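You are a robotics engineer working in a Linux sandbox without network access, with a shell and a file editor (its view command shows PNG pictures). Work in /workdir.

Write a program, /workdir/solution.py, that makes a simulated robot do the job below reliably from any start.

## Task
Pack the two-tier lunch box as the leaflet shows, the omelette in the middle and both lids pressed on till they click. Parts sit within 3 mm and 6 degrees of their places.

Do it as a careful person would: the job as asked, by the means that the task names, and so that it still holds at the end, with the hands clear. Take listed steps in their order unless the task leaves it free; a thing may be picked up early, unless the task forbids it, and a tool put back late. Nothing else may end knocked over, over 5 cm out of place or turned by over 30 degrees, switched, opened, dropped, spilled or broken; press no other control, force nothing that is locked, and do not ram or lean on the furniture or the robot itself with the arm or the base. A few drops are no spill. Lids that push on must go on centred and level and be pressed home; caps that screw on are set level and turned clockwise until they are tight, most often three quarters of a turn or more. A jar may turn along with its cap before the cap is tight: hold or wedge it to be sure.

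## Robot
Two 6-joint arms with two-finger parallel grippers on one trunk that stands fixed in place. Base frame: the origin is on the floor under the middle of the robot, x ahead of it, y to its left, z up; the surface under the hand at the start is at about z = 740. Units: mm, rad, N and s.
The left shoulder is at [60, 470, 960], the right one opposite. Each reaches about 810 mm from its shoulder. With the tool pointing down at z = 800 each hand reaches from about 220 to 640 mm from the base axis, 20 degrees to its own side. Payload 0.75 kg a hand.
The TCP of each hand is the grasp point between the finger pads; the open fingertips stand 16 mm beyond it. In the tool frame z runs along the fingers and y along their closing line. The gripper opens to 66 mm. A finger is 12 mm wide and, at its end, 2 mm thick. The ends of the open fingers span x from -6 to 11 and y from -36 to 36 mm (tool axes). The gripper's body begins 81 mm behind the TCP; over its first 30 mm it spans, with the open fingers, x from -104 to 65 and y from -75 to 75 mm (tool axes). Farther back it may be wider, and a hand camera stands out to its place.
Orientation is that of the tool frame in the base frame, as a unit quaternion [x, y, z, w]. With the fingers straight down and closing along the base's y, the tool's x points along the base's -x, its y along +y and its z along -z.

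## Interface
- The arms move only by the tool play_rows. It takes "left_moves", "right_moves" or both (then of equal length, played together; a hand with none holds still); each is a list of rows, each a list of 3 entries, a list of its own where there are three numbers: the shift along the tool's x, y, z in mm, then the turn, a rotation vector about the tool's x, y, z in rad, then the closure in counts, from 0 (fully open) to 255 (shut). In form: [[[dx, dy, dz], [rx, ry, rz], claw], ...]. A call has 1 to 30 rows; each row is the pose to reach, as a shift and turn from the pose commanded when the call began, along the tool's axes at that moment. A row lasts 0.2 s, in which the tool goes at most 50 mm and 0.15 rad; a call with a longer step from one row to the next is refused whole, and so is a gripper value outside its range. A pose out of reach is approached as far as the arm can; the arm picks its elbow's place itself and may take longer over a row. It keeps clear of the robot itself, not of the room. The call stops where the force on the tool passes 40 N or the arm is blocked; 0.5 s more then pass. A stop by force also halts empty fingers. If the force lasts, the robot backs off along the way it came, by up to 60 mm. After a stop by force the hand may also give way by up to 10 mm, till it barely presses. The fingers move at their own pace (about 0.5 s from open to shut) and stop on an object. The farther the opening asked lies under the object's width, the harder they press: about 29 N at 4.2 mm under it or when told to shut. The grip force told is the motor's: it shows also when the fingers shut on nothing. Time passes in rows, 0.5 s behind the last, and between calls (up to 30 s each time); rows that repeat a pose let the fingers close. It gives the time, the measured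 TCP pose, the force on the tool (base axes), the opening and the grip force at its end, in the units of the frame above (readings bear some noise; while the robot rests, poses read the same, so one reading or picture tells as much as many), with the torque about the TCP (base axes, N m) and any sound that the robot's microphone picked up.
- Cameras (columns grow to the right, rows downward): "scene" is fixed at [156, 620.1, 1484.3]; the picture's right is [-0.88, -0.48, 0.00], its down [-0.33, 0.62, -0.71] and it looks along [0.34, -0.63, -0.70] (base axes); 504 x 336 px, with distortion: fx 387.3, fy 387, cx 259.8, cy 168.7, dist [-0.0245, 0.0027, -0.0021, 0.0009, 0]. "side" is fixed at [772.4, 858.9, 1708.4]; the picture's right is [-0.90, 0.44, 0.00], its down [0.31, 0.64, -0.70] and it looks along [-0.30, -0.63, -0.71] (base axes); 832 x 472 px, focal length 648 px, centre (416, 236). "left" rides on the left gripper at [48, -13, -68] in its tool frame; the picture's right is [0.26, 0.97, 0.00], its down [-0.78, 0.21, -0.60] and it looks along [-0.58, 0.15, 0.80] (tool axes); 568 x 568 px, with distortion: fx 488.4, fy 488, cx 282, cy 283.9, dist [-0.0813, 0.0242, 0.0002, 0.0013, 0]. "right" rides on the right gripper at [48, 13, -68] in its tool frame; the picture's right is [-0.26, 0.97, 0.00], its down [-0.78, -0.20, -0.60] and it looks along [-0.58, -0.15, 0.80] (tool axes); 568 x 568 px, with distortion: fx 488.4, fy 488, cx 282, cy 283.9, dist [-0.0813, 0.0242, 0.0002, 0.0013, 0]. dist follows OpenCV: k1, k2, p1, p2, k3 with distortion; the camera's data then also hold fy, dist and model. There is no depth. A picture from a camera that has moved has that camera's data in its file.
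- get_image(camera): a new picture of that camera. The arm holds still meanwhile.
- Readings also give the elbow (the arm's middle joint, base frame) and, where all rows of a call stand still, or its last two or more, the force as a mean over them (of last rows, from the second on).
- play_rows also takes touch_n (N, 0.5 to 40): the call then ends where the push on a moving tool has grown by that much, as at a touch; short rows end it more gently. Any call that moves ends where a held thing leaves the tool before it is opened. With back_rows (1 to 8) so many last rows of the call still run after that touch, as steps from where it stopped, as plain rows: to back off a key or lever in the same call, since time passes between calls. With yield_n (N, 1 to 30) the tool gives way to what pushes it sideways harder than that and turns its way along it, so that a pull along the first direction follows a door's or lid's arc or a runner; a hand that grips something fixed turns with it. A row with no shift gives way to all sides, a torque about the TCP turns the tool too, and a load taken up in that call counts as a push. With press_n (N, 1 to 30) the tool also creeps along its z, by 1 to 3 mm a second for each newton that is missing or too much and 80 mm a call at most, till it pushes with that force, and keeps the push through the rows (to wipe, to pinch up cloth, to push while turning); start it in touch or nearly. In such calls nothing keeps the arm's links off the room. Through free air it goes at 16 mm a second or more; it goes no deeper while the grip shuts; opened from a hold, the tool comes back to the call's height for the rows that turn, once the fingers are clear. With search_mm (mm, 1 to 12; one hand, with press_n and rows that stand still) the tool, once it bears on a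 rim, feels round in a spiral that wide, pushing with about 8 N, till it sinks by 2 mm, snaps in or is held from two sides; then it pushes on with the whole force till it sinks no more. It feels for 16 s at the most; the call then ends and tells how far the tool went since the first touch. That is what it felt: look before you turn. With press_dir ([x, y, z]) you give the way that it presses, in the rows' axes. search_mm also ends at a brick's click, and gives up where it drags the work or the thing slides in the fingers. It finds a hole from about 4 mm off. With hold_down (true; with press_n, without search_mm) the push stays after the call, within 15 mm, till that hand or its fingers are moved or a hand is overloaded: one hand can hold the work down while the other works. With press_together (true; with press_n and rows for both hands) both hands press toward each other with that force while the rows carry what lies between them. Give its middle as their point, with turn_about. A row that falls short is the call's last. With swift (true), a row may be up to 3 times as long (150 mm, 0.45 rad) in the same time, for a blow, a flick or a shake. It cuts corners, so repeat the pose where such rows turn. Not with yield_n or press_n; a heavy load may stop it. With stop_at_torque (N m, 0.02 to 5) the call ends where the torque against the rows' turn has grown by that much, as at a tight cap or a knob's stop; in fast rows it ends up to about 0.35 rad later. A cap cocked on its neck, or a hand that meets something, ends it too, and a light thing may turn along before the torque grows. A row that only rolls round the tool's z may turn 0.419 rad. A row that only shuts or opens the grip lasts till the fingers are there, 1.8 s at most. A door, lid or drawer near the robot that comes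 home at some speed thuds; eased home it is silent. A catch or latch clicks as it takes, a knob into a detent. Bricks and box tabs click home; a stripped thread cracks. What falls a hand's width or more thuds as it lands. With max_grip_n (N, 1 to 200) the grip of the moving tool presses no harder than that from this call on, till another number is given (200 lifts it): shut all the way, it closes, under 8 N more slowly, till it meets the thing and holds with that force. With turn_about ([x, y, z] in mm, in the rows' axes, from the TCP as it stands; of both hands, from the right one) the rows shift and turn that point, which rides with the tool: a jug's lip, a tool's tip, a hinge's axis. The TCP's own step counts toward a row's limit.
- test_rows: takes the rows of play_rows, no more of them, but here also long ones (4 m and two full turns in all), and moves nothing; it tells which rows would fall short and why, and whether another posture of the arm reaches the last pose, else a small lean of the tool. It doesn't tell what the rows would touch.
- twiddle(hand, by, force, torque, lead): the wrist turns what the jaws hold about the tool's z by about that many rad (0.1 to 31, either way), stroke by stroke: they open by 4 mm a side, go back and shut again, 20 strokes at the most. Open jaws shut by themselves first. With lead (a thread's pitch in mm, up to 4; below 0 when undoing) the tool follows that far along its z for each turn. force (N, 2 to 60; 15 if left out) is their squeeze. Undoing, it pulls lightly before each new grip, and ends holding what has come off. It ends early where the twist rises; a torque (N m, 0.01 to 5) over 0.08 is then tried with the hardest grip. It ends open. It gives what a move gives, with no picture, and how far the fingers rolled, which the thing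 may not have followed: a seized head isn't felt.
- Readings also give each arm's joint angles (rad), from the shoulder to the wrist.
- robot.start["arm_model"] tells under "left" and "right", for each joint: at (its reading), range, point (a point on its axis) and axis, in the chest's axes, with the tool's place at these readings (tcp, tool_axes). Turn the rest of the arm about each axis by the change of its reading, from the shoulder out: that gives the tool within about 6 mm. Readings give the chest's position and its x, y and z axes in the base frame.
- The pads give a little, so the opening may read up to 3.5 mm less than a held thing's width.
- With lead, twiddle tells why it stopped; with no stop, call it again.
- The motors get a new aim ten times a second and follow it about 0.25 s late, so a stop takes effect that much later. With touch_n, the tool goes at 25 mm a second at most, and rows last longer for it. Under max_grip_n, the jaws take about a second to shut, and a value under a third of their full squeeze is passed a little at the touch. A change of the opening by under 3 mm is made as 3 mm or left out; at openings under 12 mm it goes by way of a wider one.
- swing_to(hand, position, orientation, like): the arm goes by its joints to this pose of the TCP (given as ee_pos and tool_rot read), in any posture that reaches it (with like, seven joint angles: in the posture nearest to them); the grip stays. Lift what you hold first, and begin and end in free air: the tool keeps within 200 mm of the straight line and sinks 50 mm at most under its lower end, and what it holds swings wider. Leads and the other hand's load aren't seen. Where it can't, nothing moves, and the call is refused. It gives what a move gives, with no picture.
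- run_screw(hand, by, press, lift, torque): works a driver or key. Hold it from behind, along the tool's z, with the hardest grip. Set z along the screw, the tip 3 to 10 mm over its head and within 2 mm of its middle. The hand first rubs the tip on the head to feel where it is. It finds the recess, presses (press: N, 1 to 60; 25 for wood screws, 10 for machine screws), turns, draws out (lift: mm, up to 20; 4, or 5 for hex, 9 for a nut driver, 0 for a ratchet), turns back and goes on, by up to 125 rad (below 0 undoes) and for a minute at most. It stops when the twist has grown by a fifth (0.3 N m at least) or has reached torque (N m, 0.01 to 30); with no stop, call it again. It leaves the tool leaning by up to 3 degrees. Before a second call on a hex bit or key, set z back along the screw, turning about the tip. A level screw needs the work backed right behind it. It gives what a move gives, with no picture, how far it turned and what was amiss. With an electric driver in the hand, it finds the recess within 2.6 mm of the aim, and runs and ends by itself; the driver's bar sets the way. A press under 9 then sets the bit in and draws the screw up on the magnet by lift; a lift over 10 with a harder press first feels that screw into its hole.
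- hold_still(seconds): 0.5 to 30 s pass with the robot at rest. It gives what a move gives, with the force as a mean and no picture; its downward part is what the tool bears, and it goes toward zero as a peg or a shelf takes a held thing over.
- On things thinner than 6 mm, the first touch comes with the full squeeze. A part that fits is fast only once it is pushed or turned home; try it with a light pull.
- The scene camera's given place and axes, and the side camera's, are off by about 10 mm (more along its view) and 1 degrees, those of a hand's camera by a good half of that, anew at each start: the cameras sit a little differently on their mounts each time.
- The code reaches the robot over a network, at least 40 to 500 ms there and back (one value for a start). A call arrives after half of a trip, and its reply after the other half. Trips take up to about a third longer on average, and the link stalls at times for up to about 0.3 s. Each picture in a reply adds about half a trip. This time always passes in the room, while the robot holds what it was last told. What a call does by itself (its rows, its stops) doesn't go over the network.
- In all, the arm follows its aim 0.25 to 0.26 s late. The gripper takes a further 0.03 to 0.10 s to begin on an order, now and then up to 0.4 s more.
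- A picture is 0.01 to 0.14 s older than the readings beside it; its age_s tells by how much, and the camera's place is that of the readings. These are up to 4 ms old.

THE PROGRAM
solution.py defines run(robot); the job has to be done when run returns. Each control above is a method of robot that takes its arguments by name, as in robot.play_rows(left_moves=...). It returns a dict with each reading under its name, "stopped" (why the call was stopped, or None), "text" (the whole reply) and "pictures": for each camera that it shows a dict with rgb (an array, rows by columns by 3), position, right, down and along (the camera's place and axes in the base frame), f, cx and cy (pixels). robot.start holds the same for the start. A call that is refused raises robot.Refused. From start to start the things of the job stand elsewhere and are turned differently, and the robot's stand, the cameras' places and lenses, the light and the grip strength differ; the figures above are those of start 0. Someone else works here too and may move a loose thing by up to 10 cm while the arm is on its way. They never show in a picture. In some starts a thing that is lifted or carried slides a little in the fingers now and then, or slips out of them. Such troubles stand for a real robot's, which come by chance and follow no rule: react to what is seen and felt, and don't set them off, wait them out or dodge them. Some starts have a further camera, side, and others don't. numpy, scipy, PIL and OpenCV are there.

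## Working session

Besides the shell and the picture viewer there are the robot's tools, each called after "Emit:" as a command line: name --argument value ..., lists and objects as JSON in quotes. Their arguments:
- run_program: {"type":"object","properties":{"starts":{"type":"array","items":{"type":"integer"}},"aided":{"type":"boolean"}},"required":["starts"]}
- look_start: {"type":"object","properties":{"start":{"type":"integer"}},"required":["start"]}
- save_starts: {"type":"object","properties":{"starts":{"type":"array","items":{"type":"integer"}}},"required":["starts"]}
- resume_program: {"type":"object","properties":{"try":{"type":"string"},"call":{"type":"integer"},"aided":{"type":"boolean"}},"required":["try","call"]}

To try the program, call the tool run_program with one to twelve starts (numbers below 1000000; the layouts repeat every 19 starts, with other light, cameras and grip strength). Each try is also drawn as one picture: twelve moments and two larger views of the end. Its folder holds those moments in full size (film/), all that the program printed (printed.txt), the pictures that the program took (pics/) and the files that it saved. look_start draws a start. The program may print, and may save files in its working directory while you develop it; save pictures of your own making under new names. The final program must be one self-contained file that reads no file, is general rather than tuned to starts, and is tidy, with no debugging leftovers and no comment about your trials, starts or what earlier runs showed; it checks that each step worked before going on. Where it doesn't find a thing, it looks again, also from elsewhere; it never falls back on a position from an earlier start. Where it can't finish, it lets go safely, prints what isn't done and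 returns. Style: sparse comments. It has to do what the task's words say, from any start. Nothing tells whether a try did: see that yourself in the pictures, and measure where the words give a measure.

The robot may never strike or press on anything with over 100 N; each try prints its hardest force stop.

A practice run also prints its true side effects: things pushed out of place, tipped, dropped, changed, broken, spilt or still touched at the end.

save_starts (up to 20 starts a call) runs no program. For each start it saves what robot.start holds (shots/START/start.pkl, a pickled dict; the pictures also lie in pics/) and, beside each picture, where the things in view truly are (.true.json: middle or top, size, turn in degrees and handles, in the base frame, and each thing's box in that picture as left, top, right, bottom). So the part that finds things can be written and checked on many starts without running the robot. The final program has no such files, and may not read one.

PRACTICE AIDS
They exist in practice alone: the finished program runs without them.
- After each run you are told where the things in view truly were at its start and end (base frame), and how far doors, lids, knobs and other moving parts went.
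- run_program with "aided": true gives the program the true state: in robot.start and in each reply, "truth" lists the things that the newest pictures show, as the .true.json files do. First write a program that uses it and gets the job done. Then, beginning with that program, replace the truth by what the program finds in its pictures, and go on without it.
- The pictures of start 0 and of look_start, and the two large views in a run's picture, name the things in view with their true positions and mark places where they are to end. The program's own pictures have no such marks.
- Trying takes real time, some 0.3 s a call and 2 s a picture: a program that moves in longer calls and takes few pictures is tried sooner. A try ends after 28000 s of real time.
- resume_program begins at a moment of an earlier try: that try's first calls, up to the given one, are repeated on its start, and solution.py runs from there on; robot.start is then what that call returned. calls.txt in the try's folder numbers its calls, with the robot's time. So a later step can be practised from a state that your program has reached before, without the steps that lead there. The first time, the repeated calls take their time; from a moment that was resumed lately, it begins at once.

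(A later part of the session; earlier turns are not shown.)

```bash
cd /workdir; cat src/kin.py src/parts.py src/arm.py
```

```text
import itertools
from collections import namedtuple
from types import SimpleNamespace

import numpy as np
import cv2
from scipy.spatial import ConvexHull
from scipy.spatial.transform import Rotation as Rot

SIGN = {"left": -1.0, "right": 1.0}
FLANGE = np.array([[0.0, 0, 1], [0, 1, 0], [-1, 0, 0]])
UPPER, CRANK, FORE, HAND = np.hypot(300.0, 60.0), np.arctan2(60.0, 300.0), 300.0, 199.75


def rx(a):
    c, s = np.cos(a), np.sin(a)
    return np.array([[1, 0, 0], [0, c, -s], [0, s, c]])


def ry(a):
    c, s = np.cos(a), np.sin(a)
    return np.array([[c, 0, s], [0, 1, 0], [-s, 0, c]])


def rz(a):
    c, s = np.cos(a), np.sin(a)
    return np.array([[c, -s, 0], [s, c, 0], [0, 0, 1]])


def pose(p=(0, 0, 0), R=None):
    T = np.eye(4)
    T[:3, 3] = p
    if R is not None:
        T[:3, :3] = R
    return T


def inv(T):
    return pose(-T[:3, :3].T @ T[:3, 3], T[:3, :3].T)


def rotvec(R):
    return Rot.from_matrix(R).as_rotvec()


def rotmat(w):
    return Rot.from_rotvec(w).as_matrix()


def twist(d):
    return pose(d[:3], rotmat(d[3:]))


def untwist(T):
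    return np.r_[T[:3, 3], rotvec(T[:3, :3])]


def heading(T):
    return np.arctan2(T[1, 0], T[0, 0])


def unit(v):
    return v / np.linalg.norm(v, axis=-1, keepdims=True)


def apply(T, P):
    return P @ T[:3, :3].T + T[:3, 3]


def spread(*values):
    """Three lengths in mm and three angles in degrees, as mm and radians."""
    return np.r_[values[:3], np.radians(values[3:])]


def fk(h, q):
    s = SIGN[h]
    R = rz(s * q[0]) @ ry(q[1])
    p = np.array([60.0, -470 * s, 960]) + R @ [60, 0, 300]
    R = R @ ry(q[2] - np.pi / 2)
    p = p + R[:, 0] * FORE
    R = R @ rx(s * q[3]) @ ry(q[4]) @ rx(s * q[5])
    return pose(p + R[:, 0] * HAND, R @ FLANGE)


def ik(h, T):
    s = SIGN[h]
    w = T[:3, 3] - HAND * T[:3, 2] - [60.0, -470 * s, 960]
    r, d = np.hypot(w[0], w[1]), np.linalg.norm(w)
    c = (d * d - UPPER ** 2 - FORE ** 2) / (2 * UPPER * FORE)
    if abs(c) > 1:
        return None
    bend, az = np.arccos(c), np.arctan2(w[1], w[0])
    rise = np.arctan2(w[2], r) + np.arctan2(FORE * np.sin(bend), UPPER + FORE * c)
    q1, q2 = np.pi / 2 - CRANK - rise, bend + CRANK
    M = (rz(az) @ ry(q1 + q2 - np.pi / 2)).T @ T[:3, :3] @ FLANGE.T
    return np.array([s * az, q1, q2, s * np.arctan2(M[1, 0], -M[2, 0]), np.arccos(np.clip(M[0, 0], -1, 1)),
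                     s * np.arctan2(M[0, 1], M[0, 2])])


def down(yaw, pitch=0.0, roll=0.0):
    return rz(yaw) @ ry(-pitch) @ rx(roll) @ np.diag([-1.0, 1, -1])


BOX, TIER, CUP = (172.0, 58.0, 15.4), (165.9, 51.9, 12.5), (44.0, 44.0, 8.0)
CUPS = ("bean", "omelette", "tomato")
SIZE = {"rice": (172, 58, 42), "inner": (172, 58, 18), "upper": (166, 52, 32), "lid": (172, 58, 28),
        "divider": (3, 45, 41), "rack": (74, 68, 22), **{cup: (44, 44, 42) for cup in CUPS}}
PLUG, SLOT, POCKET, RACK_FLOOR, TAPER = 6.0, 26.85, 21.0, 10.0, 0.021
TIP = np.array([3.0, 0, 16.0])


def stance(tips):
    """The pose of a cup over its spot on the table, so many quarter turns from upright."""
    R = ry((0, np.pi / 2 - TAPER, np.pi)[tips])
    return pose((21.6 if tips == 1 else 21) * UP - 21 * R[:, 2], R)


def tub(dims, foot, rim, floor, colour, inner):
    wall, height = rim[-1][0], rim[0][1]
    top = [(0, height, colour, LIGHT * 0.7)] + [(*p, NONE, NONE) for p in rim[:-1]] + [(*rim[-1], inner, LIGHT * 0.7)]
    s = Shape().loft(dims, [(*foot, colour, NONE)] + top, (-1, 0))
    s.hollow = prism(dims[0] - 2 * wall, dims[1] - 2 * wall, dims[2] - wall, floor, height)
    return s


def toppled_cup(colour, tips):
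    rings = [(inset, z, colour, NONE) for inset, z in ((2.7, 0), (0.8, 1.7), (0, 42))]
    return Shape().loft(CUP, rings, (0, 1), 1).moved(stance(tips))


def top_lid():
    s = Shape().loft(BOX, [(0, 0, RED, NONE), (0, 24, RED, NONE), (2.4, 28, RED, LIGHT)], (0, 1))
    s.solids.append(prism(167.2, 53.2, 13, 24, 28))
    for (x, side), end in itertools.product(((52.15, -1), (54.0, 1), (57.2, -1), (59.05, 1)), (1, -1)):
        s.line([end * x, -21, 28], [end * x, 21, 28], UP, UP + [0.02 * side * end, 0, 0], NONE, [0, 1.2, -0.6], 3)
    return s


def divider():
    s = Shape()
    V = np.array([[0, 22.5, 4], [0, 22.5, 37], [0, 18.6, 41], [0, -18.6, 41], [0, -22.5, 37], [0, -22.5, 4]])
    normals = np.cross(unit(np.diff(V, axis=0)), [1, 0, 0])
    for k, (a, b, n) in enumerate(zip(V, V[1:], normals)):
        for face in np.array([[1, 0, 0], [-1, 0, 0]]):
            s.line(a + 1.46 * face, b + 1.46 * face, n, face, WHITE, LIGHT * (n[2] > 0.5), 1.3)
        if k:
            s.line(a - [1.1, 0, 0], a + [1.1, 0, 0], *sorted(normals[k - 1:k + 1], key=lambda v: -v[2]), WHITE, LIGHT, 0.7)
    s.solids.append(np.vstack([np.c_[normals, (normals * V[:-1]).sum(1)], [[1, 0, 0, 1.5], [-1, 0, 0, 1.5], [0, 0, -1, 0]]]))
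    return s


def rack():
    brown = RED + YELLOW * 0.5
    s = Shape().loft((73.6, 67.6, 2.4), [(0, 0.9, brown, NONE), (0, 9.2, brown, LIGHT)], (0, 1))
    s.solids += [prism(14, 56, 5, RACK_FLOOR, 22, (x, 0, 0)) for x in (-POCKET, POCKET)]
    return s


def finger_outline(opening, side):
    """Corners of a finger's outline in the tool frame: outer edge, tip, inner edge."""
    V = np.array([[20.9, 29.3, -47], [7.9, 2.4, 16], [7.9, 0, 16], [-1.9, 0, 16], [-24.9, 6.4, -48.5]])
    return (V + [0, opening / 2, 0]) * [1, side, 1]


def fingers(opening):
    s = Shape()
    for side in (1, -1):
        V = finger_outline(opening, side)
        s.line(V[1], V[1] * 0.5 + V[0] * 0.5, [1, 0, 0.4], [0, side, 0.4], -LIGHT, NONE, 0.7)
        s.line(V[2], V[3], UP, [0, -side, 0], -LIGHT, NONE, 0.4)
        s.line(V[3], V[3] * 0.35 + V[4] * 0.65, [-1, 0, 0.3], [0, -side, 0], -LIGHT, NONE, 0.9)
    return s


def hide_fingers(shot, mount, opening):
    covered = np.zeros(shot.free.shape, np.uint8)
    for side in (1, -1):
        V = apply(inv(mount), finger_outline(opening, side))
        uv = shot.project(np.vstack([np.linspace(a, b, 12) for a, b in zip(V, V[1:])]))
        cv2.fillPoly(covered, [np.rint(np.vstack([uv, [shot.c[0] + side * 900, 1100]])).astype(np.int32)], 1)
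    if opening < 35:
        covered[int(shot.project(apply(inv(mount), np.array([-2.0, 0, 16])))[1]) + int(2.5 * opening):] = 1
    shot.free[cv2.dilate(covered, np.ones((9, 9), np.uint8)) > 0] = 0


def hand_corners(opening):
    """Corners of the two fingers and of the gripper's body, each as a lower and an upper rectangle, in the tool frame."""
    slab = lambda xs, ys, z: [[xs[i], ys[j], z] for i, j in ((0, 0), (0, 1), (1, 1), (1, 0))]
    gap = opening / 2
    finger = np.array([slab((-2.5, 8.5), (gap, gap + 2.5), 16), slab((-37, 30), (gap, gap + 43), -81)])
    return [finger, finger * [1, -1, 1], np.array([slab((-104, 65), (-75, 75), z) for z in (-81, -200)], float)]


def hand_shape(opening):
    s = Shape()
    s.solids = [ConvexHull(V.reshape(-1, 3)).equations * [1, 1, 1, -1] for V in hand_corners(opening)]
    return s


def hand_points(opening):
    *both, body = hand_corners(opening)
    camera = np.array(list(itertools.product((35, 50, 65), (-30, 0, 30), [-66])))
    underside = np.linspace(np.linspace(*body[0, :2], 9), np.linspace(*body[0, :1:-1], 9), 10)
    sides = np.linspace(underside[[0, -1]], underside[[0, -1]] - 180 * UP, 8)[1:]
    points = [np.linspace(*np.r_[V.swapaxes(0, 1), (V + np.roll(V, 1, 1)).swapaxes(0, 1) / 2].swapaxes(0, 1), 17) for V in both]
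    return np.vstack([P.reshape(-1, 3) for P in points + [camera, underside, sides]])


SHAPES = {"rice": tub(BOX, (0, 2.6), [(2.5, 42)], 34, RED, RED),
          "inner": tub(BOX, (0.1, PLUG), [(1.3, 18), (2.5, 16.6)], 10, WHITE, LIGHT),
          "upper": tub(TIER, (0, 1.4), [(2.55, 31.8)], 4, -LIGHT, LIGHT), "lid": top_lid(), "divider": divider(), "rack": rack(),
          **{cup: tub(CUP, (0.85, 1.8), [(1.5, 42)], 40, colour, LIGHT) for cup, colour in zip(CUPS, (GREEN, YELLOW, RED))}}
TOPPLED = {(cup, tips): toppled_cup(colour, tips) for cup, colour in zip(CUPS, (MINT, YELLOW, PINK)) for tips in (1, 2)}


FRICTION = np.array([5.0, 13, 7, 2.5, 1, 4.5]) * 1e-3
LEARNING = np.array([0.4, 0.5, 0.35, 0.4, 0.3, 0.4])
STIFFNESS = np.array([43.0, 265, 227, 78, 37, 10]) * 1e3
LOW, HIGH = np.array([-3.0, -1.75, 0.12, -1.3, 0.25, -2.9]), np.array([3.0, 1.19, 2.7, 1.3, 2.1, 2.9])
ENDS = np.array([[-3.03, -1.8, CRANK + 0.05, -3.03, -1.8, -3.03], [3.03, 1.21, 3.08, 3.03, 2.18, 3.03]])
REACH, STRETCH = 595.0, 601.0
STILL = np.zeros(3)


class Trouble(Exception):
    pass


def claw_for(opening):
    return float(np.interp(opening, [0, 13.9, 25.1, 45, 66], [255, 200, 160, 80, 0]))


def raised(T, height):
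    return pose([0, 0, height]) @ T


class Arm:
    def __init__(self, robot, belief, side):
        self.robot, self.belief, self.side, self.claw, self.clicks = robot, belief, side, 0.0, 0
        self.index, self.play = belief.grow(ARM_ERRORS), belief.grow(ARM_PLAY)
        self.shoulder = np.array([60.0, -470 * SIGN[side], 960])
        self.read(robot.start)
        self.command, self.bias, self.last_seen = self.reading, np.array([0, 8, -3, 0, 5, 0]) * 1e-3, self.reading
        shot = Shot(robot.start["pictures"][side])
        self.mount, self.mount_score, self.held, self.mate = inv(self.reading) @ shot.given, 0.6, None, None
        self.find_mount(shot)

    def read(self, reply):
        get = lambda key: np.array(reply[f"{self.side}_{key}"], float)
        self.reading = pose(get("ee_pos"), Rot.from_quat(get("tool_rot")).as_matrix())
        self.q, self.opening, self.force = np.delete(get("joint angles"), 2), float(get("grip_width")), get("contact_force")
        self.rest = inv(fk(self.side, self.q)) @ self.reading

    def chain(self):
        return list(self.index) + list(self.play)

    def frames(self, x):
        """The hidden errors: joint offsets, and misplacements before and after the arm."""
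        x = self.belief.x if x is None else x
        e = x[self.index]
        return e[:6], pose(self.shoulder) @ twist(e[6:12]) @ pose(-self.shoulder), twist(e[12:] + x[self.play])

    def at(self, x=None):
        offsets, before, after = self.frames(x)
        return before @ fk(self.side, self.q + offsets) @ self.rest @ after

    def camera(self, x=None):
        return self.at(x) @ self.mount

    def tip(self):
        return apply(self.at(), TIP)

    def span(self, T):
        """The distance from the shoulder to the wrist, for one pose or many."""
        wrist = T[..., :3, 3] - HAND * T[..., :3, 2]
        return np.linalg.norm(wrist - apply(self.frames(None)[1], self.shoulder), axis=-1)

    def within(self, T):
        """T, drawn toward the shoulder as far as the reach demands."""
        inward = unit((self.shoulder - T[:3, 3]) * [1, 1, 0])
        while self.span(T) > STRETCH and (self.shoulder - T[:3, 3]) @ inward > 200:
            T = pose(inward) @ T
        return T

    def joints(self, T):
        """The joint readings at which the hand truly is at T, or None."""
        offsets, before, after = self.frames(None)
        q = ik(self.side, inv(before) @ T @ inv(after))
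        return None if q is None else q - offsets

    def reaches(self, T):
        q = self.joints(T)
        return q is not None and bool((q > LOW).all() and (q < HIGH).all()) and self.span(T) < STRETCH + 1

    def send(self, targets, claws=None, **options):
        """Plays poses given as they would read, in as many calls as it takes."""
        claws = claws or [self.claw] * len(targets)
        for k in range(0, len(targets), 30):
            steps = [untwist(inv(self.command) @ T) for T in targets[k:k + 30]]
            rows = [[d[:3].tolist(), d[3:].tolist(), c] for d, c in zip(steps, claws[k:])]
            reply = self.robot.play_rows(**{self.side + "_moves": rows}, **options)
            self.read(reply)
            self.mate.read(reply)
            self.command, self.claw = targets[k + len(rows) - 1], rows[-1][2]
            self.clicks += any(line.startswith("heard") and ("snap" in line or "click" in line) for line in reply["text"].split("\n"))
            if reply["stopped"] or "out of reach" in reply["text"]:
                self.command = self.reading
                raise Trouble(f"the {self.side} arm: {reply['stopped'] or 'a pose is out of reach'}")

    def follow(self, path, pace, push=None):
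        """Runs through joint readings at pace mm a row, leading each joint by its friction, and ends with a push in N."""
        rows, q, last = [], self.q, self.command
        for goal in path:
            lead = FRICTION * np.clip((goal - q) / 0.0015, -1, 1) - self.bias
            if push is not None:
                lead += self.give(goal, push)
            d = untwist(inv(fk(self.side, q)) @ fk(self.side, goal))
            n = int(max(np.linalg.norm(d[:3]) / pace, np.abs(goal - q).max() / 0.1, np.linalg.norm(d[3:]) / 0.1)) + 1
            for k in range(0 if pace < 10 else 1, n + 1):
                T = fk(self.side, np.clip(q + (goal - q) * k / n + lead, *ENDS))
                d = untwist(inv(last) @ T)
                m = int(max(np.linalg.norm(d[:3]) / (48 if push is None else 3), np.linalg.norm(d[3:]) / 0.14)) + 1
                rows += [last @ twist(d * (j + 1) / m) for j in range(m)]
                last = T
            q = goal
        self.send(rows + [last])
        if pace < 10 and push is None:
            self.bias += LEARNING * np.clip(self.q - q, -0.015, 0.015)

    def give(self, q, push):
        """How far the soft joints have to be led for the fingertips to push with this force."""
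        tips = np.array([apply(fk(self.side, q + d), TIP) for d in np.vstack([np.zeros(6), np.eye(6) * 1e-4])])
        return (tips[1:] - tips[0]) @ push * 1e4 / STIFFNESS

    def line(self, T, pace=20.0, push=None):
        """Moves the hand straight to T."""
        here = self.at()
        d = untwist(inv(here) @ T)
        n = int(np.linalg.norm(d[:3]) / 20) + 1
        path = [self.joints(self.within(here @ twist(d * (k + 1) / n))) for k in range(n)]
        if any(q is None for q in path):
            raise Trouble("a pose is out of reach")
        self.follow(path, pace, push)

    def ease(self):
        """Stops pushing, so that the hand doesn't lurch when it lets go."""
        self.follow([self.q], 4, STILL)

    def lowest(self, T):
        """The height of the lowest point of the hand at T and of what it holds."""
        hand = apply(T, np.reshape(hand_corners(self.opening), (-1, 3)))[:, 2].min()
        return min(hand, bottom(self.held, T @ self.held.local())) if self.held else hand

    def above(self, T, floor):
        return self.within(raised(T, max(0, floor - self.lowest(T))))

    def travel(self, T, floor):
        """Goes to T by way of a height at which the hand and its load stay above floor."""
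        lift = lambda P: self.above(P, floor)
        if self.lowest(self.at()) < floor - 8:
            self.line(lift(self.at()))
        goal = self.joints(lift(T))
        if goal is None:
            raise Trouble("a pose is out of reach")
        offsets, before, after = self.frames(None)
        path = np.linspace(self.q, goal, int(np.abs(goal - self.q).max() / 0.3) + 2)[1:]
        self.follow([self.joints(lift(before @ fk(self.side, q + offsets) @ after)) for q in path], 25 if self.held else 40)
        if self.lowest(T) < floor - 1:
            self.line(T)

    def settle(self, T, points=(TIP,), sideways=0.7, height=1.5, tries=8):
        """Corrects until the given points of the hand's frame are near their places at T."""
        T = self.within(T)
        for k in range(tries + 1):
            miss = apply(self.at(), np.array(points)) - apply(T, np.array(points))
            slack = 1 + 0.1 * k
            if np.linalg.norm(miss[:, :2], axis=1).max() < sideways * slack and np.abs(miss[:, 2]).max() < height * slack:
                break
            if k < tries:
                self.line(T, 6.0)
        log('    settle', k, miss.round(1).tolist())  #D
        if np.abs(miss).max() > 8:
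            raise Trouble(f"the {self.side} hand doesn't get to its place")

    def grip(self, opening, **options):
        self.send([self.command] * 2, [claw_for(opening)] * 2, **options)

    def shoot(self):
        shot = Shot(self.robot.get_image(camera=self.side)["pictures"][self.side])
        d = untwist(inv(self.last_seen) @ self.reading)
        keep = 0.9 * np.exp(-np.linalg.norm(d[:3]) / 200 - np.linalg.norm(d[3:]))
        self.belief.loosen(self.play, ARM_PLAY * np.sqrt(1 - keep ** 2), keep)
        self.last_seen = self.reading
        if self.mount_score < 0.85 and self.opening > 65 and self.tip()[2] > TABLE + 200:
            self.find_mount(shot)
        hide_fingers(shot, self.mount, self.opening)
        return shot

    def find_mount(self, shot):
        """Finds where the camera truly sits from the fingers in its picture."""
        given = inv(self.reading) @ shot.given
        turn = np.eye(6)
        turn[:3, 3:] = np.cross(np.eye(3), given[:3, 3])
        cov = turn @ np.diag(spread(6, 6, 6, 0.5, 0.5, 0.5) ** 2) @ turn.T
        match = search(shot, inv(given), cov, fingers(self.opening), keep=6)
        if match.score > self.mount_score:
            self.mount, self.mount_score = inv(match.pose), match.score
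```

```bash
cd /workdir; cat src/world.py src/plan.py
```

```text
NAMES = ("rice", "lid", "inner", "upper", "rack", "divider1", "divider2") + CUPS
STANCES = ((0, 0), (1, 0), (1, 1), (1, 2), (1, 3), (2, 0))
View = namedtuple("View", "shot camera others")
SIGHT = {"inner": 0.74, "rice": 0.58, "upper": 0.58}


def turned(T, body):
    """The poses in which a thing looks much as it does at T."""
    return [T @ pose(R=rz(a)) for a in np.arange(0, 6, np.pi / (2 if abs(body.size[0] - body.size[1]) < 10 else 1))]


def hollow(shot, match, body, others):
    """Whether a match takes a plain face of a cup for its mouth."""
    return body.kind in CUPS and match.score > 0 and filled(shot, match.pose @ stance(body.tips), others)[0] is False


def vague(body):
    return np.diag((spread(6, 6, 10, 8, 8, 10) if body.kind in CUPS else spread(6, 6, 10, 8, 5, 5)) ** 2)


def agree(views, body, T):
    """Fits a thing near T to several views at once; gives how well they bear it out, and the pose."""
    cov, noise = vague(body) / 2, np.diag(spread(1.5, 1.5, 1.5, 0.7, 0.7, 0.7) ** 2)
    for shot, camera, others in views:
        match = search(shot, inv(camera) @ T, cov + noise, body.shape, others)
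        if match.score > 0.4 and match.count > 50:
            gain, rest = cov @ np.linalg.inv(cov + noise), np.linalg.inv(np.linalg.inv(cov + noise) + match.info)
            T, cov = T @ twist(gain @ match.shift), cov - gain @ (cov + noise - rest) @ gain.T
    matches = [fit(shot, inv(camera) @ T, noise, body.shape, others, np.zeros(6), (3, 1.8, 1.1, 0.8)) for shot, camera, others in views]
    counts = np.array([m.count for m in matches])
    faces = [filled(v.shot, m.pose @ stance(body.tips), v.others) for v, m in zip(views, matches) if m.count and body.kind in CUPS]
    wrong = sum((f[0] is False) + f[1:].count(True) for f in faces)
    return counts @ [m.score for m in matches] / (counts.sum() + 60) - 0.3 * wrong / max(len(faces), 1), T


class World:
    def __init__(self, robot):
        self.belief, self.table = Belief(), Table()
        self.arms = [Arm(robot, self.belief, side) for side in SIGN]
        self.arms[0].mate, self.arms[1].mate = self.arms[::-1]
        self.things = {name: Body(self.belief, name) for name in NAMES}
        for name, x in (("divider1", POCKET), ("divider2", -POCKET)):
            self.things[name].put(self.things["rack"], pose([x, 0, RACK_FLOOR]), spread(0.5, 0.8, 0.1, 1, 2, 1))

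    def scene(self):
        return {b: b.at() for b in self.things.values() if b.known()}

    def riders(self, root):
        return [b for b in self.things.values() if b is not root and b.mover() is root]

    def blockers(self, arm, body, scene):
        camera = arm.camera()
        reach = np.linalg.norm(scene[body][:3, 3] - camera[:3, 3]) + 180 if body else np.inf
        views = [(inv(T) @ camera, b.shape) for b, T in scene.items() if b is not body]
        views.append((inv(arm.mate.at()) @ camera, hand_shape(arm.mate.opening)))
        return [(back, shape) for back, shape in views if np.linalg.norm(back[:3, 3]) < reach]

    def observe(self, arm, shot, body, wanted=False):
        """Fits one thing in a picture and, if it is well seen, takes that in. None: too little of it is in view."""
        others, mover = self.blockers(arm, body, self.scene()), body.mover()
        if len(trace(shot, inv(arm.camera()) @ body.at(), body.shape, others).uv) < (30 if wanted else 70 + 0.6 * body.size.max()):
            return None
        T, D = self.belief.predict(arm, body, self.belief.x)
        own = D[:, mover.index] * mover.slack
        match = search(shot, T, D @ self.belief.P @ D.T + FINE + own @ own.T, body.shape, others)
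        if hollow(shot, match, body, others):
            return 0.0
        if match.score > (0.5 if wanted else 0.62) and not self.belief.update(arm, body, match, FINE):
            if wanted or match.score > 0.75:
                self.belief.loosen(mover.index, mover.slack)
                if not self.belief.update(arm, body, match, FINE, 50):
                    return 0.0
        return match.score

    def look(self, arm, *wanted):
        """Takes in a new picture and tells for each wanted thing whether it is there; None where it is hidden."""
        shot, camera = arm.shoot(), inv(arm.camera())
        rest = sorted((b for b in self.scene() if b not in wanted), key=lambda b: -unit(apply(camera, b.at()[:3, 3]))[2])
        scores = {b: self.observe(arm, shot, b, b in wanted) for b in list(wanted) + rest}
        debug_look(self, arm, shot, scores, wanted)  #D
        shown = [b for b, score in scores.items() if (score or 0) > (0.5 if b in wanted else 0.62)]
        shown += [b.mover() for b in shown]
        return [None if scores[b] is None and b not in shown else b in shown for b in wanted]

    def judge(self, arm, shot, lead, group, T):
        """How well a group of things fits a picture with its lead near T, and the lead's match."""
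        camera = arm.camera()
        scene = lambda T: {**self.scene(), **{b: T @ inv(lead.at()) @ b.at() for b in group}}
        D = self.belief.predict(arm, SimpleNamespace(at=lambda x: T, chain=list), self.belief.x)[1]
        window = np.sqrt(np.diag(D @ self.belief.P @ D.T)) * [0, 0, 1, 1, 1, 0] + spread(5, 5, 2, 0.4, 0.4, 5 if lead.size[0] > 100 else 12)
        others = self.blockers(arm, lead, scene(T))
        match = search(shot, inv(camera) @ T, np.diag(window ** 2), lead.shape, others)
        if match.score < SIGHT.get(lead.kind, 0.61) or match.count < 60 + 0.5 * lead.size[0] or hollow(shot, match, lead, others):
            return 0.0, match
        there = scene(camera @ match.pose)
        rest = [search(shot, inv(camera) @ there[b], np.diag(spread(1.5, 1.5, 1.5, 2, 2, 2) ** 2), b.shape, self.blockers(arm, b, there))
                for b in group if b is not lead]
        backing = np.average([m.score for m in rest], weights=[m.count + 1 for m in rest]) if rest else match.score
        return (match.score + backing) / 2 * (backing > 0.5), match

    def locate(self, arm, shot, root):
        """Seeks a thing that stands on the table, with all that is on it, anywhere in a picture."""
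        group = [root] + self.riders(root)
        lead = max(group, key=lambda b: (b.kind != "divider", b.at()[2, 3] + b.size[2]))
        allowed = (FIELD[..., 0] > 195) & (FIELD[..., 0] < 730)
        for b, T in self.scene().items():
            allowed &= b in group or b.parent is not None or distance(FIELD, T, b.size) > 8
        merit, match = 0.0, None
        for colour, T in spot(shot, arm.camera(), lead, lead.at()[2, 3], allowed):
            turns = sorted(turned(T, lead), key=lambda P: -np.cos(heading(P) - heading(lead.at())))
            for k, P in enumerate(turns if len(group) > 1 else turns[:1]):
                edges, found = self.judge(arm, shot, lead, group, P)
                log('   spot', lead.name, fmt(P)[[0, 1, 5]], '%.2f %.2f %.2f' % (colour, edges, found.score), found.count)  #D
                if edges and edges + 0.3 * colour - 0.03 * bool(k) > merit:
                    merit, match = edges + 0.3 * colour - 0.03 * bool(k), found
        if match and not (root.known() and self.belief.update(arm, lead, match, ROUGH)) and merit > root.merit - 0.03:
            root.lay(arm.camera() @ match.pose @ inv(lead.at()) @ root.at(), 100, 30)
            root.merit = merit * self.belief.update(arm, lead, match, ROUGH, 60)
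            log('   new', root.name, fmt(root.at())[[0, 1, 5]], root.merit)  #D
        elif match:
            root.merit = max(root.merit, merit)

    def guesses(self, root, view, allowed):
        """Poses in which a fallen thing may lie, by one view, with their merits."""
        shot, camera, others = view
        middle, nod = pose(root.size[2] / 2 * UP), 0.45 if root.kind in CUPS else 0.25
        leans = [middle @ pose(R=rx(a) @ ry(b)) @ inv(middle) for a in (0, 0.45, -0.45) for b in (0, nod, -nod)]
        for foot in TABLE + np.arange(0, 80, 25):
            for _, T in spot(shot, camera, root, foot, allowed):
                propped = any(distance(T[:3, 3] - 15 * UP, P, b.size) < root.size[0] / 2 for b, P in self.scene().items())
                for lean in leans if propped else leans[:int(foot == TABLE)]:
                    match = search(shot, inv(camera) @ T @ lean, vague(root), root.shape, others, keep=2)
                    if match.score > 0.3 and self.possible(root, camera @ match.pose):
                        yield match.score * match.count / (match.count + 40), camera @ match.pose

    def possible(self, root, T):
        sunk = any(distance(apply(T, root.size[2] / 2 * UP), P, b.size) < -11 for b, P in self.scene().items())
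        return T[2, 2] > 0.7 and bottom(root, T) > TABLE - 12 and not sunk

    def hunt(self, root, views, reach):
        """Seeks a thing that has fallen, however it lies and on whatever, within reach of its last place."""
        if root.known() or self.riders(root) or root.kind == "rack":
            return
        allowed = (np.linalg.norm(FIELD - root.at()[:3, 3], axis=2) < reach) & (FIELD[..., 0] < 730)
        stances = STANCES if root.kind in CUPS else STANCES[:1]
        guesses, tried, found = [], [], []
        for (tips, _), (k, view) in itertools.product(stances[:2], enumerate(views)):
            root.tip(tips)
            guesses += [(merit, k, T) for merit, T in self.guesses(root, view, allowed)]
        for _, k, T in sorted(guesses, key=lambda guess: -guess[0]):
            if len(tried) < 8 and all(np.abs(misfit(root, P, T)).max() > 8 for P in sum(tried, [])):
                tried.append(turned(T, root))
                for tips, turn in stances:
                    root.tip(tips)
                    score, P = agree(views[k:] + views[:k], root, T @ pose(R=rz(turn * np.pi / 2)))
                    log('   hunt', root.name, len(tried), tips, turn, '%.2f' % score, fmt(P))  #D
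                    found.append((score * self.possible(root, P), tips, P))
        score, tips, T = max(found, key=lambda f: f[0], default=(0, 0, None))
        root.forget()
        if score > 0.48:
            root.tip(tips)
            root.put(None, T, spread(1.5, 1.5, 1.5, 2, 2, 2), spread(2, 2, 2, 2, 2, 2))
            if not root.perched():
                root.lay(T, 2, 2)
            root.merit = 1.0


Hold = namedtuple("Hold", "height opening width force turns offsets")
Move = namedtuple("Move", "cost arm grasp goal")
ALONG = (0, 20, 40, 55)
HOLDS = {"rice": Hold(20, 66, 58, 28, (0, 2), ALONG), "inner": Hold(6, 66, 58, 22, (0, 2), ALONG),
         "upper": Hold(14, 66, 52, 20, (0, 2), ALONG), "lid": Hold(6, 66, 58, 22, (0, 2), ALONG),
         "divider": Hold(21, 22, 3, 15, (1, 3), (0,)), **{cup: Hold(30.5, 58, 44, 12, (0, 1, 2, 3), (0,)) for cup in CUPS}}
TOW_OPENING = 28
FIXED = ("rack", "divider")
SHOULDERS = np.array([[60.0, 470], [60, -470]])


def grasps(body, lean):
    """Hand poses in the thing's frame, with their costs. Leaning and off-centre grasps reach farther."""
    hold, found = HOLDS[body.kind], []
    pitches = [p for p in (0, 7, -7, 14, -14, 20, -20, 27, 33, 39) if abs(p) <= lean] + [-35, -40, -45, 45, 50, 55] * bool(body.tips)
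    height = body.size[2] / 2 - 3 if body.tips else hold.height
    for turn, pitch, offset, roll in itertools.product(hold.turns, pitches, hold.offsets, (0, 4, -4, 7, -7) if lean > 25 else (0,)):
        if offset <= (20 if lean < 25 else 55):
            R = down(turn * np.pi / 2, np.radians(pitch), np.radians(roll))
            tip = rz(turn * np.pi / 2) @ [-offset * np.sign(pitch), 0, height + 6 * np.sin(np.radians(abs(pitch)))]
            cost = 0.5 * abs(pitch) + 0.02 * pitch ** 2 + (0.6 if body.kind == "rice" else 0.3) * offset + 4 * abs(roll)
            found.append((cost, pose(tip, R) @ pose(-TIP)))
    return found


def strain(arm, T, points, scene):
    """The cost of a hand pose among the things of a scene; infinite where it can't be taken."""
    span = arm.span(T)
    if span > REACH or min(T[0, 3], T[0, 3] - 260 * T[0, 2]) < 215 or T[2, 2] > -0.54 or not arm.reaches(T):
        return np.inf
    P = apply(T, points)
    gaps = [distance(P, at, body.size).min() for body, at in scene.items() if np.linalg.norm(at[:3, 3] - T[:3, 3]) < 260]
    gap = min(gaps + [P[:, 2].min() - TABLE + 8])
    if gap < 0:
        return np.inf
    outside = np.maximum(np.abs(P[:, 1]) - 330, 0).max() + 6 * max(250 - T[0, 3], 0)
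    return 0.25 * max(14 - gap, 0) ** 2 + 0.3 * max(span - 575, 0) + 1.5 * abs(arm.joints(T)[5]) + 0.05 * outside


def picks(arms, body, scene, lean):
    points, rest = hand_points(HOLDS[body.kind].opening), {b: T for b, T in scene.items() if b is not body}
    if body.kind == "divider":
        rest = {b: T for b, T in rest.items() if b.kind != "upper"}
    found = [Move(cost + strain(arm, scene[body] @ G, points, rest), arm, G, None) for cost, G in grasps(body, lean) for arm in arms]
    return sorted((m for m in found if m.cost < np.inf), key=lambda m: m.cost)


def aims(body, T, goal):
    """The poses that will do for a thing that is to go from T to goal; a toppled one is first turned up where it lies."""
    if not body.tips:
        return turned(goal, body)
    quarter = stance(body.tips - 1) @ inv(stance(body.tips))
    return [pose([*T[:2, 3], TABLE], rz(yaw)) @ quarter for yaw in np.arange(16) * np.pi / 8]


def route(moves, body, goals, scene):
    """The cheapest of these picks that also sets the thing down at one of the goals, or None."""
    points, best = hand_points(release(body)), Move(np.inf, None, None, None)
    rest = {b: T for b, T in scene.items() if b is not body and (b.kind, body.kind) != ("upper", "divider")}
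    for move in moves:
        for T in goals if move.cost < best.cost else ():
            cost = move.cost + strain(move.arm, T @ move.grasp, points, rest)
            if cost < best.cost:
                roll = move.arm.joints(T @ move.grasp)[5] - move.arm.joints(scene[body] @ move.grasp)[5]
                cost += 15 * max(abs(roll) - 2.2, 0)
            if cost < best.cost:
                best = move._replace(cost=cost, goal=T)
    return best if best.arm else None


def release(body):
    return min(HOLDS[body.kind].width + 12, 66)


def spots(body, xs, ys, step):
    yaws = np.radians(np.arange(0, 360 if body.tips else 90 if body.kind in CUPS else 180, step))
    return np.array([pose([x, y, TABLE], rz(yaw)) for x, y, yaw in itertools.product(xs, ys, yaws)])


def room(body, places, scene, edges):
    """The gaps between a thing at each of many places and each other thing of the scene; the last is to the table's edge."""
    outline = ring(*body.size[:2], min(body.size[0] / 2, 8), 12)[0]
    P = np.einsum("nij,kj->nki", places[:, :3, :3], np.vstack([outline, outline * [0.9, 0, 0]])) + places[:, None, :3, 3]
    edge = np.minimum((P[..., :2] - edges).min(2), 290 - np.abs(P[..., 1])).min(1)
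    return np.stack([distance(P, T, b.size).min(1) for b, T in scene.items() if b is not body] + [edge], 1)


def beyond(places, limit):
    """By how much places lie farther than limit from the left and the right shoulder."""
    return np.maximum(np.linalg.norm(places[..., None, :2, 3] - SHOULDERS, axis=-1) - limit, 0)


def choose_site(rice, scene, fixed, edges, inertia):
    """Where both hands can fill the box (None: where it is), and the things that have to make way for it."""
    places = np.concatenate([spots(rice, range(270, 470, 10), range(-80, 81, 10), 15), [scene[rice]]])
    others = [b for b in scene if b is not rice]
    gaps = room(rice, places, scene, edges)
    far = np.array([beyond(places @ pose([x, 0, 0]), 568) for x in np.arange(-2, 3) * 2 * SLOT])
    cost = far[1:4].sum((0, 2)) + 20 * np.maximum(np.minimum(far[:3], far[2:]) - 15, 0).sum((0, 2))
    hand = beyond(next(T for b, T in scene.items() if b.kind == "rack"), 0).argmin()
    cost += sum(30 * beyond(places @ pose([x, 0, 0]), 586)[:, hand] for x in (-SLOT, SLOT))
    cost += sum(np.maximum(262 - (places @ pose([x, 0, 0]))[:, 0, 3], 0) * 20 for x in (-2 * SLOT, 2 * SLOT))
    cost += 8 * np.abs(places[:, 1, 0]) + 0.15 * np.maximum(45 - gaps[:, -1], 0) ** 2 + 300 * np.maximum(15 - gaps[:, -1], 0)
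    cost[-1] -= inertia
    crowding = 0.1 * np.maximum(50 - gaps[:, :-1], 0) ** 2 + 300 * np.maximum(18 - gaps[:, :-1], 0)
    crowding[:-1] += 1e6 * (gaps[:-1, :-1] < 8)
    moving = np.array([np.inf if b in fixed else 90 if b.kind in CUPS else 150 for b in others])
    best = (cost + np.minimum(crowding, moving).sum(1)).argmin()
    return places[best] if best < len(places) - 1 else None, [b for b, c, m in zip(others, crowding[best], moving) if c > m]


def stage(arms, body, goal, scene, edges, keep_free):
    """A move to a free spot from which the thing can be taken on to goal, or None."""
    moves = picks(arms, body, scene, 40)
    if not moves or body.kind in FIXED:
        return None
    places = spots(body, range(270, 630, 20), range(-280, 281, 20), 22.5)
    gaps = room(body, places, {**scene, **keep_free}, edges)
    cost = np.where(gaps.min(1) < 12, np.inf, (0.05 * np.maximum(60 - gaps, 0) ** 2 + 6 * np.maximum(22 - gaps, 0)).sum(1))
    cost += 0.05 * np.linalg.norm(places[:, :3, 3] - scene[body][:3, 3], axis=1)
    first = [any(m.arm is arm for m in moves) for arm in arms]
    second = beyond(goal, 0) < max(beyond(goal, 0).min() + 1, REACH)
    far = beyond(places, 540)[:, first].min(1), beyond(places, 540)[:, second].min(1)
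    cost += np.where((far[0] < 170) & (far[1] < 120), far[0] + far[1], np.inf)
    order = [k for k in np.argsort(cost + np.random.default_rng(0).uniform(0, 8, len(cost)))[:200] if cost[k] < np.inf]
    for lean, k in itertools.product((15, 20), order):
        move = route(moves[:80], body, [places[k]] if body.tips else turned(places[k], body), scene)
        later = {**scene, body: places[k]}
        if move and route(picks(arms, body, {**later, **keep_free}, lean), body, aims(body, places[k], goal), later):
            return move
    return None


def smooth(body):
    """Whether a thing's top gives the fingertips no rim to hook."""
    return body.kind == "lid" or body.tips > 0


def tows(arms, body, scene, edges):
    """Fingertips on top of a thing that can't be grasped, and a clear way to draw it to where it can; or None."""
    T, rest, found = scene[body], {b: T for b, T in scene.items() if b is not body}, []
    for arm, swing, pitch in itertools.product(arms, (0, -0.4, 0.4), np.radians(np.arange(0, 56, 5))):
        out = T[:3, 3] - arm.shoulder
        hand = pose(T[:3, 3] + (body.size[2] - 6 * (not smooth(body))) * UP, down(np.arctan2(out[1], out[0]) + swing, pitch)) @ pose(-TIP)
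        found.append(Move(30 * pitch + 5 * abs(swing) + strain(arm, hand, hand_points(TOW_OPENING), rest), arm, inv(T) @ hand, None))
    move = min(found, key=lambda m: m.cost)
    if move.cost < np.inf:
        inward, gaps = unit((move.arm.shoulder - T[:3, 3]) * [1, 1, 0]), np.minimum(room(body, T[None], scene, edges) - 1, 12)
        angles = sorted(np.arange(-10, 11) * 0.3, key=abs)
        for angles, lean, length in itertools.product((angles[:7], angles[7:]), (27, 40), (60, 90, 120, 150)):
            for angle in angles:
                way = np.array([pose(rz(angle) @ inward * d) @ T for d in np.linspace(10, length, 8)])
                clear = all(strain(move.arm, P @ move.grasp, hand_points(TOW_OPENING), rest) < np.inf for P in way[1::2])
                if clear and (room(body, way, scene, edges) > gaps).all() and picks(arms, body, {**scene, body: way[-2]}, lean):
                    return move._replace(goal=way[-1])
    return None
```

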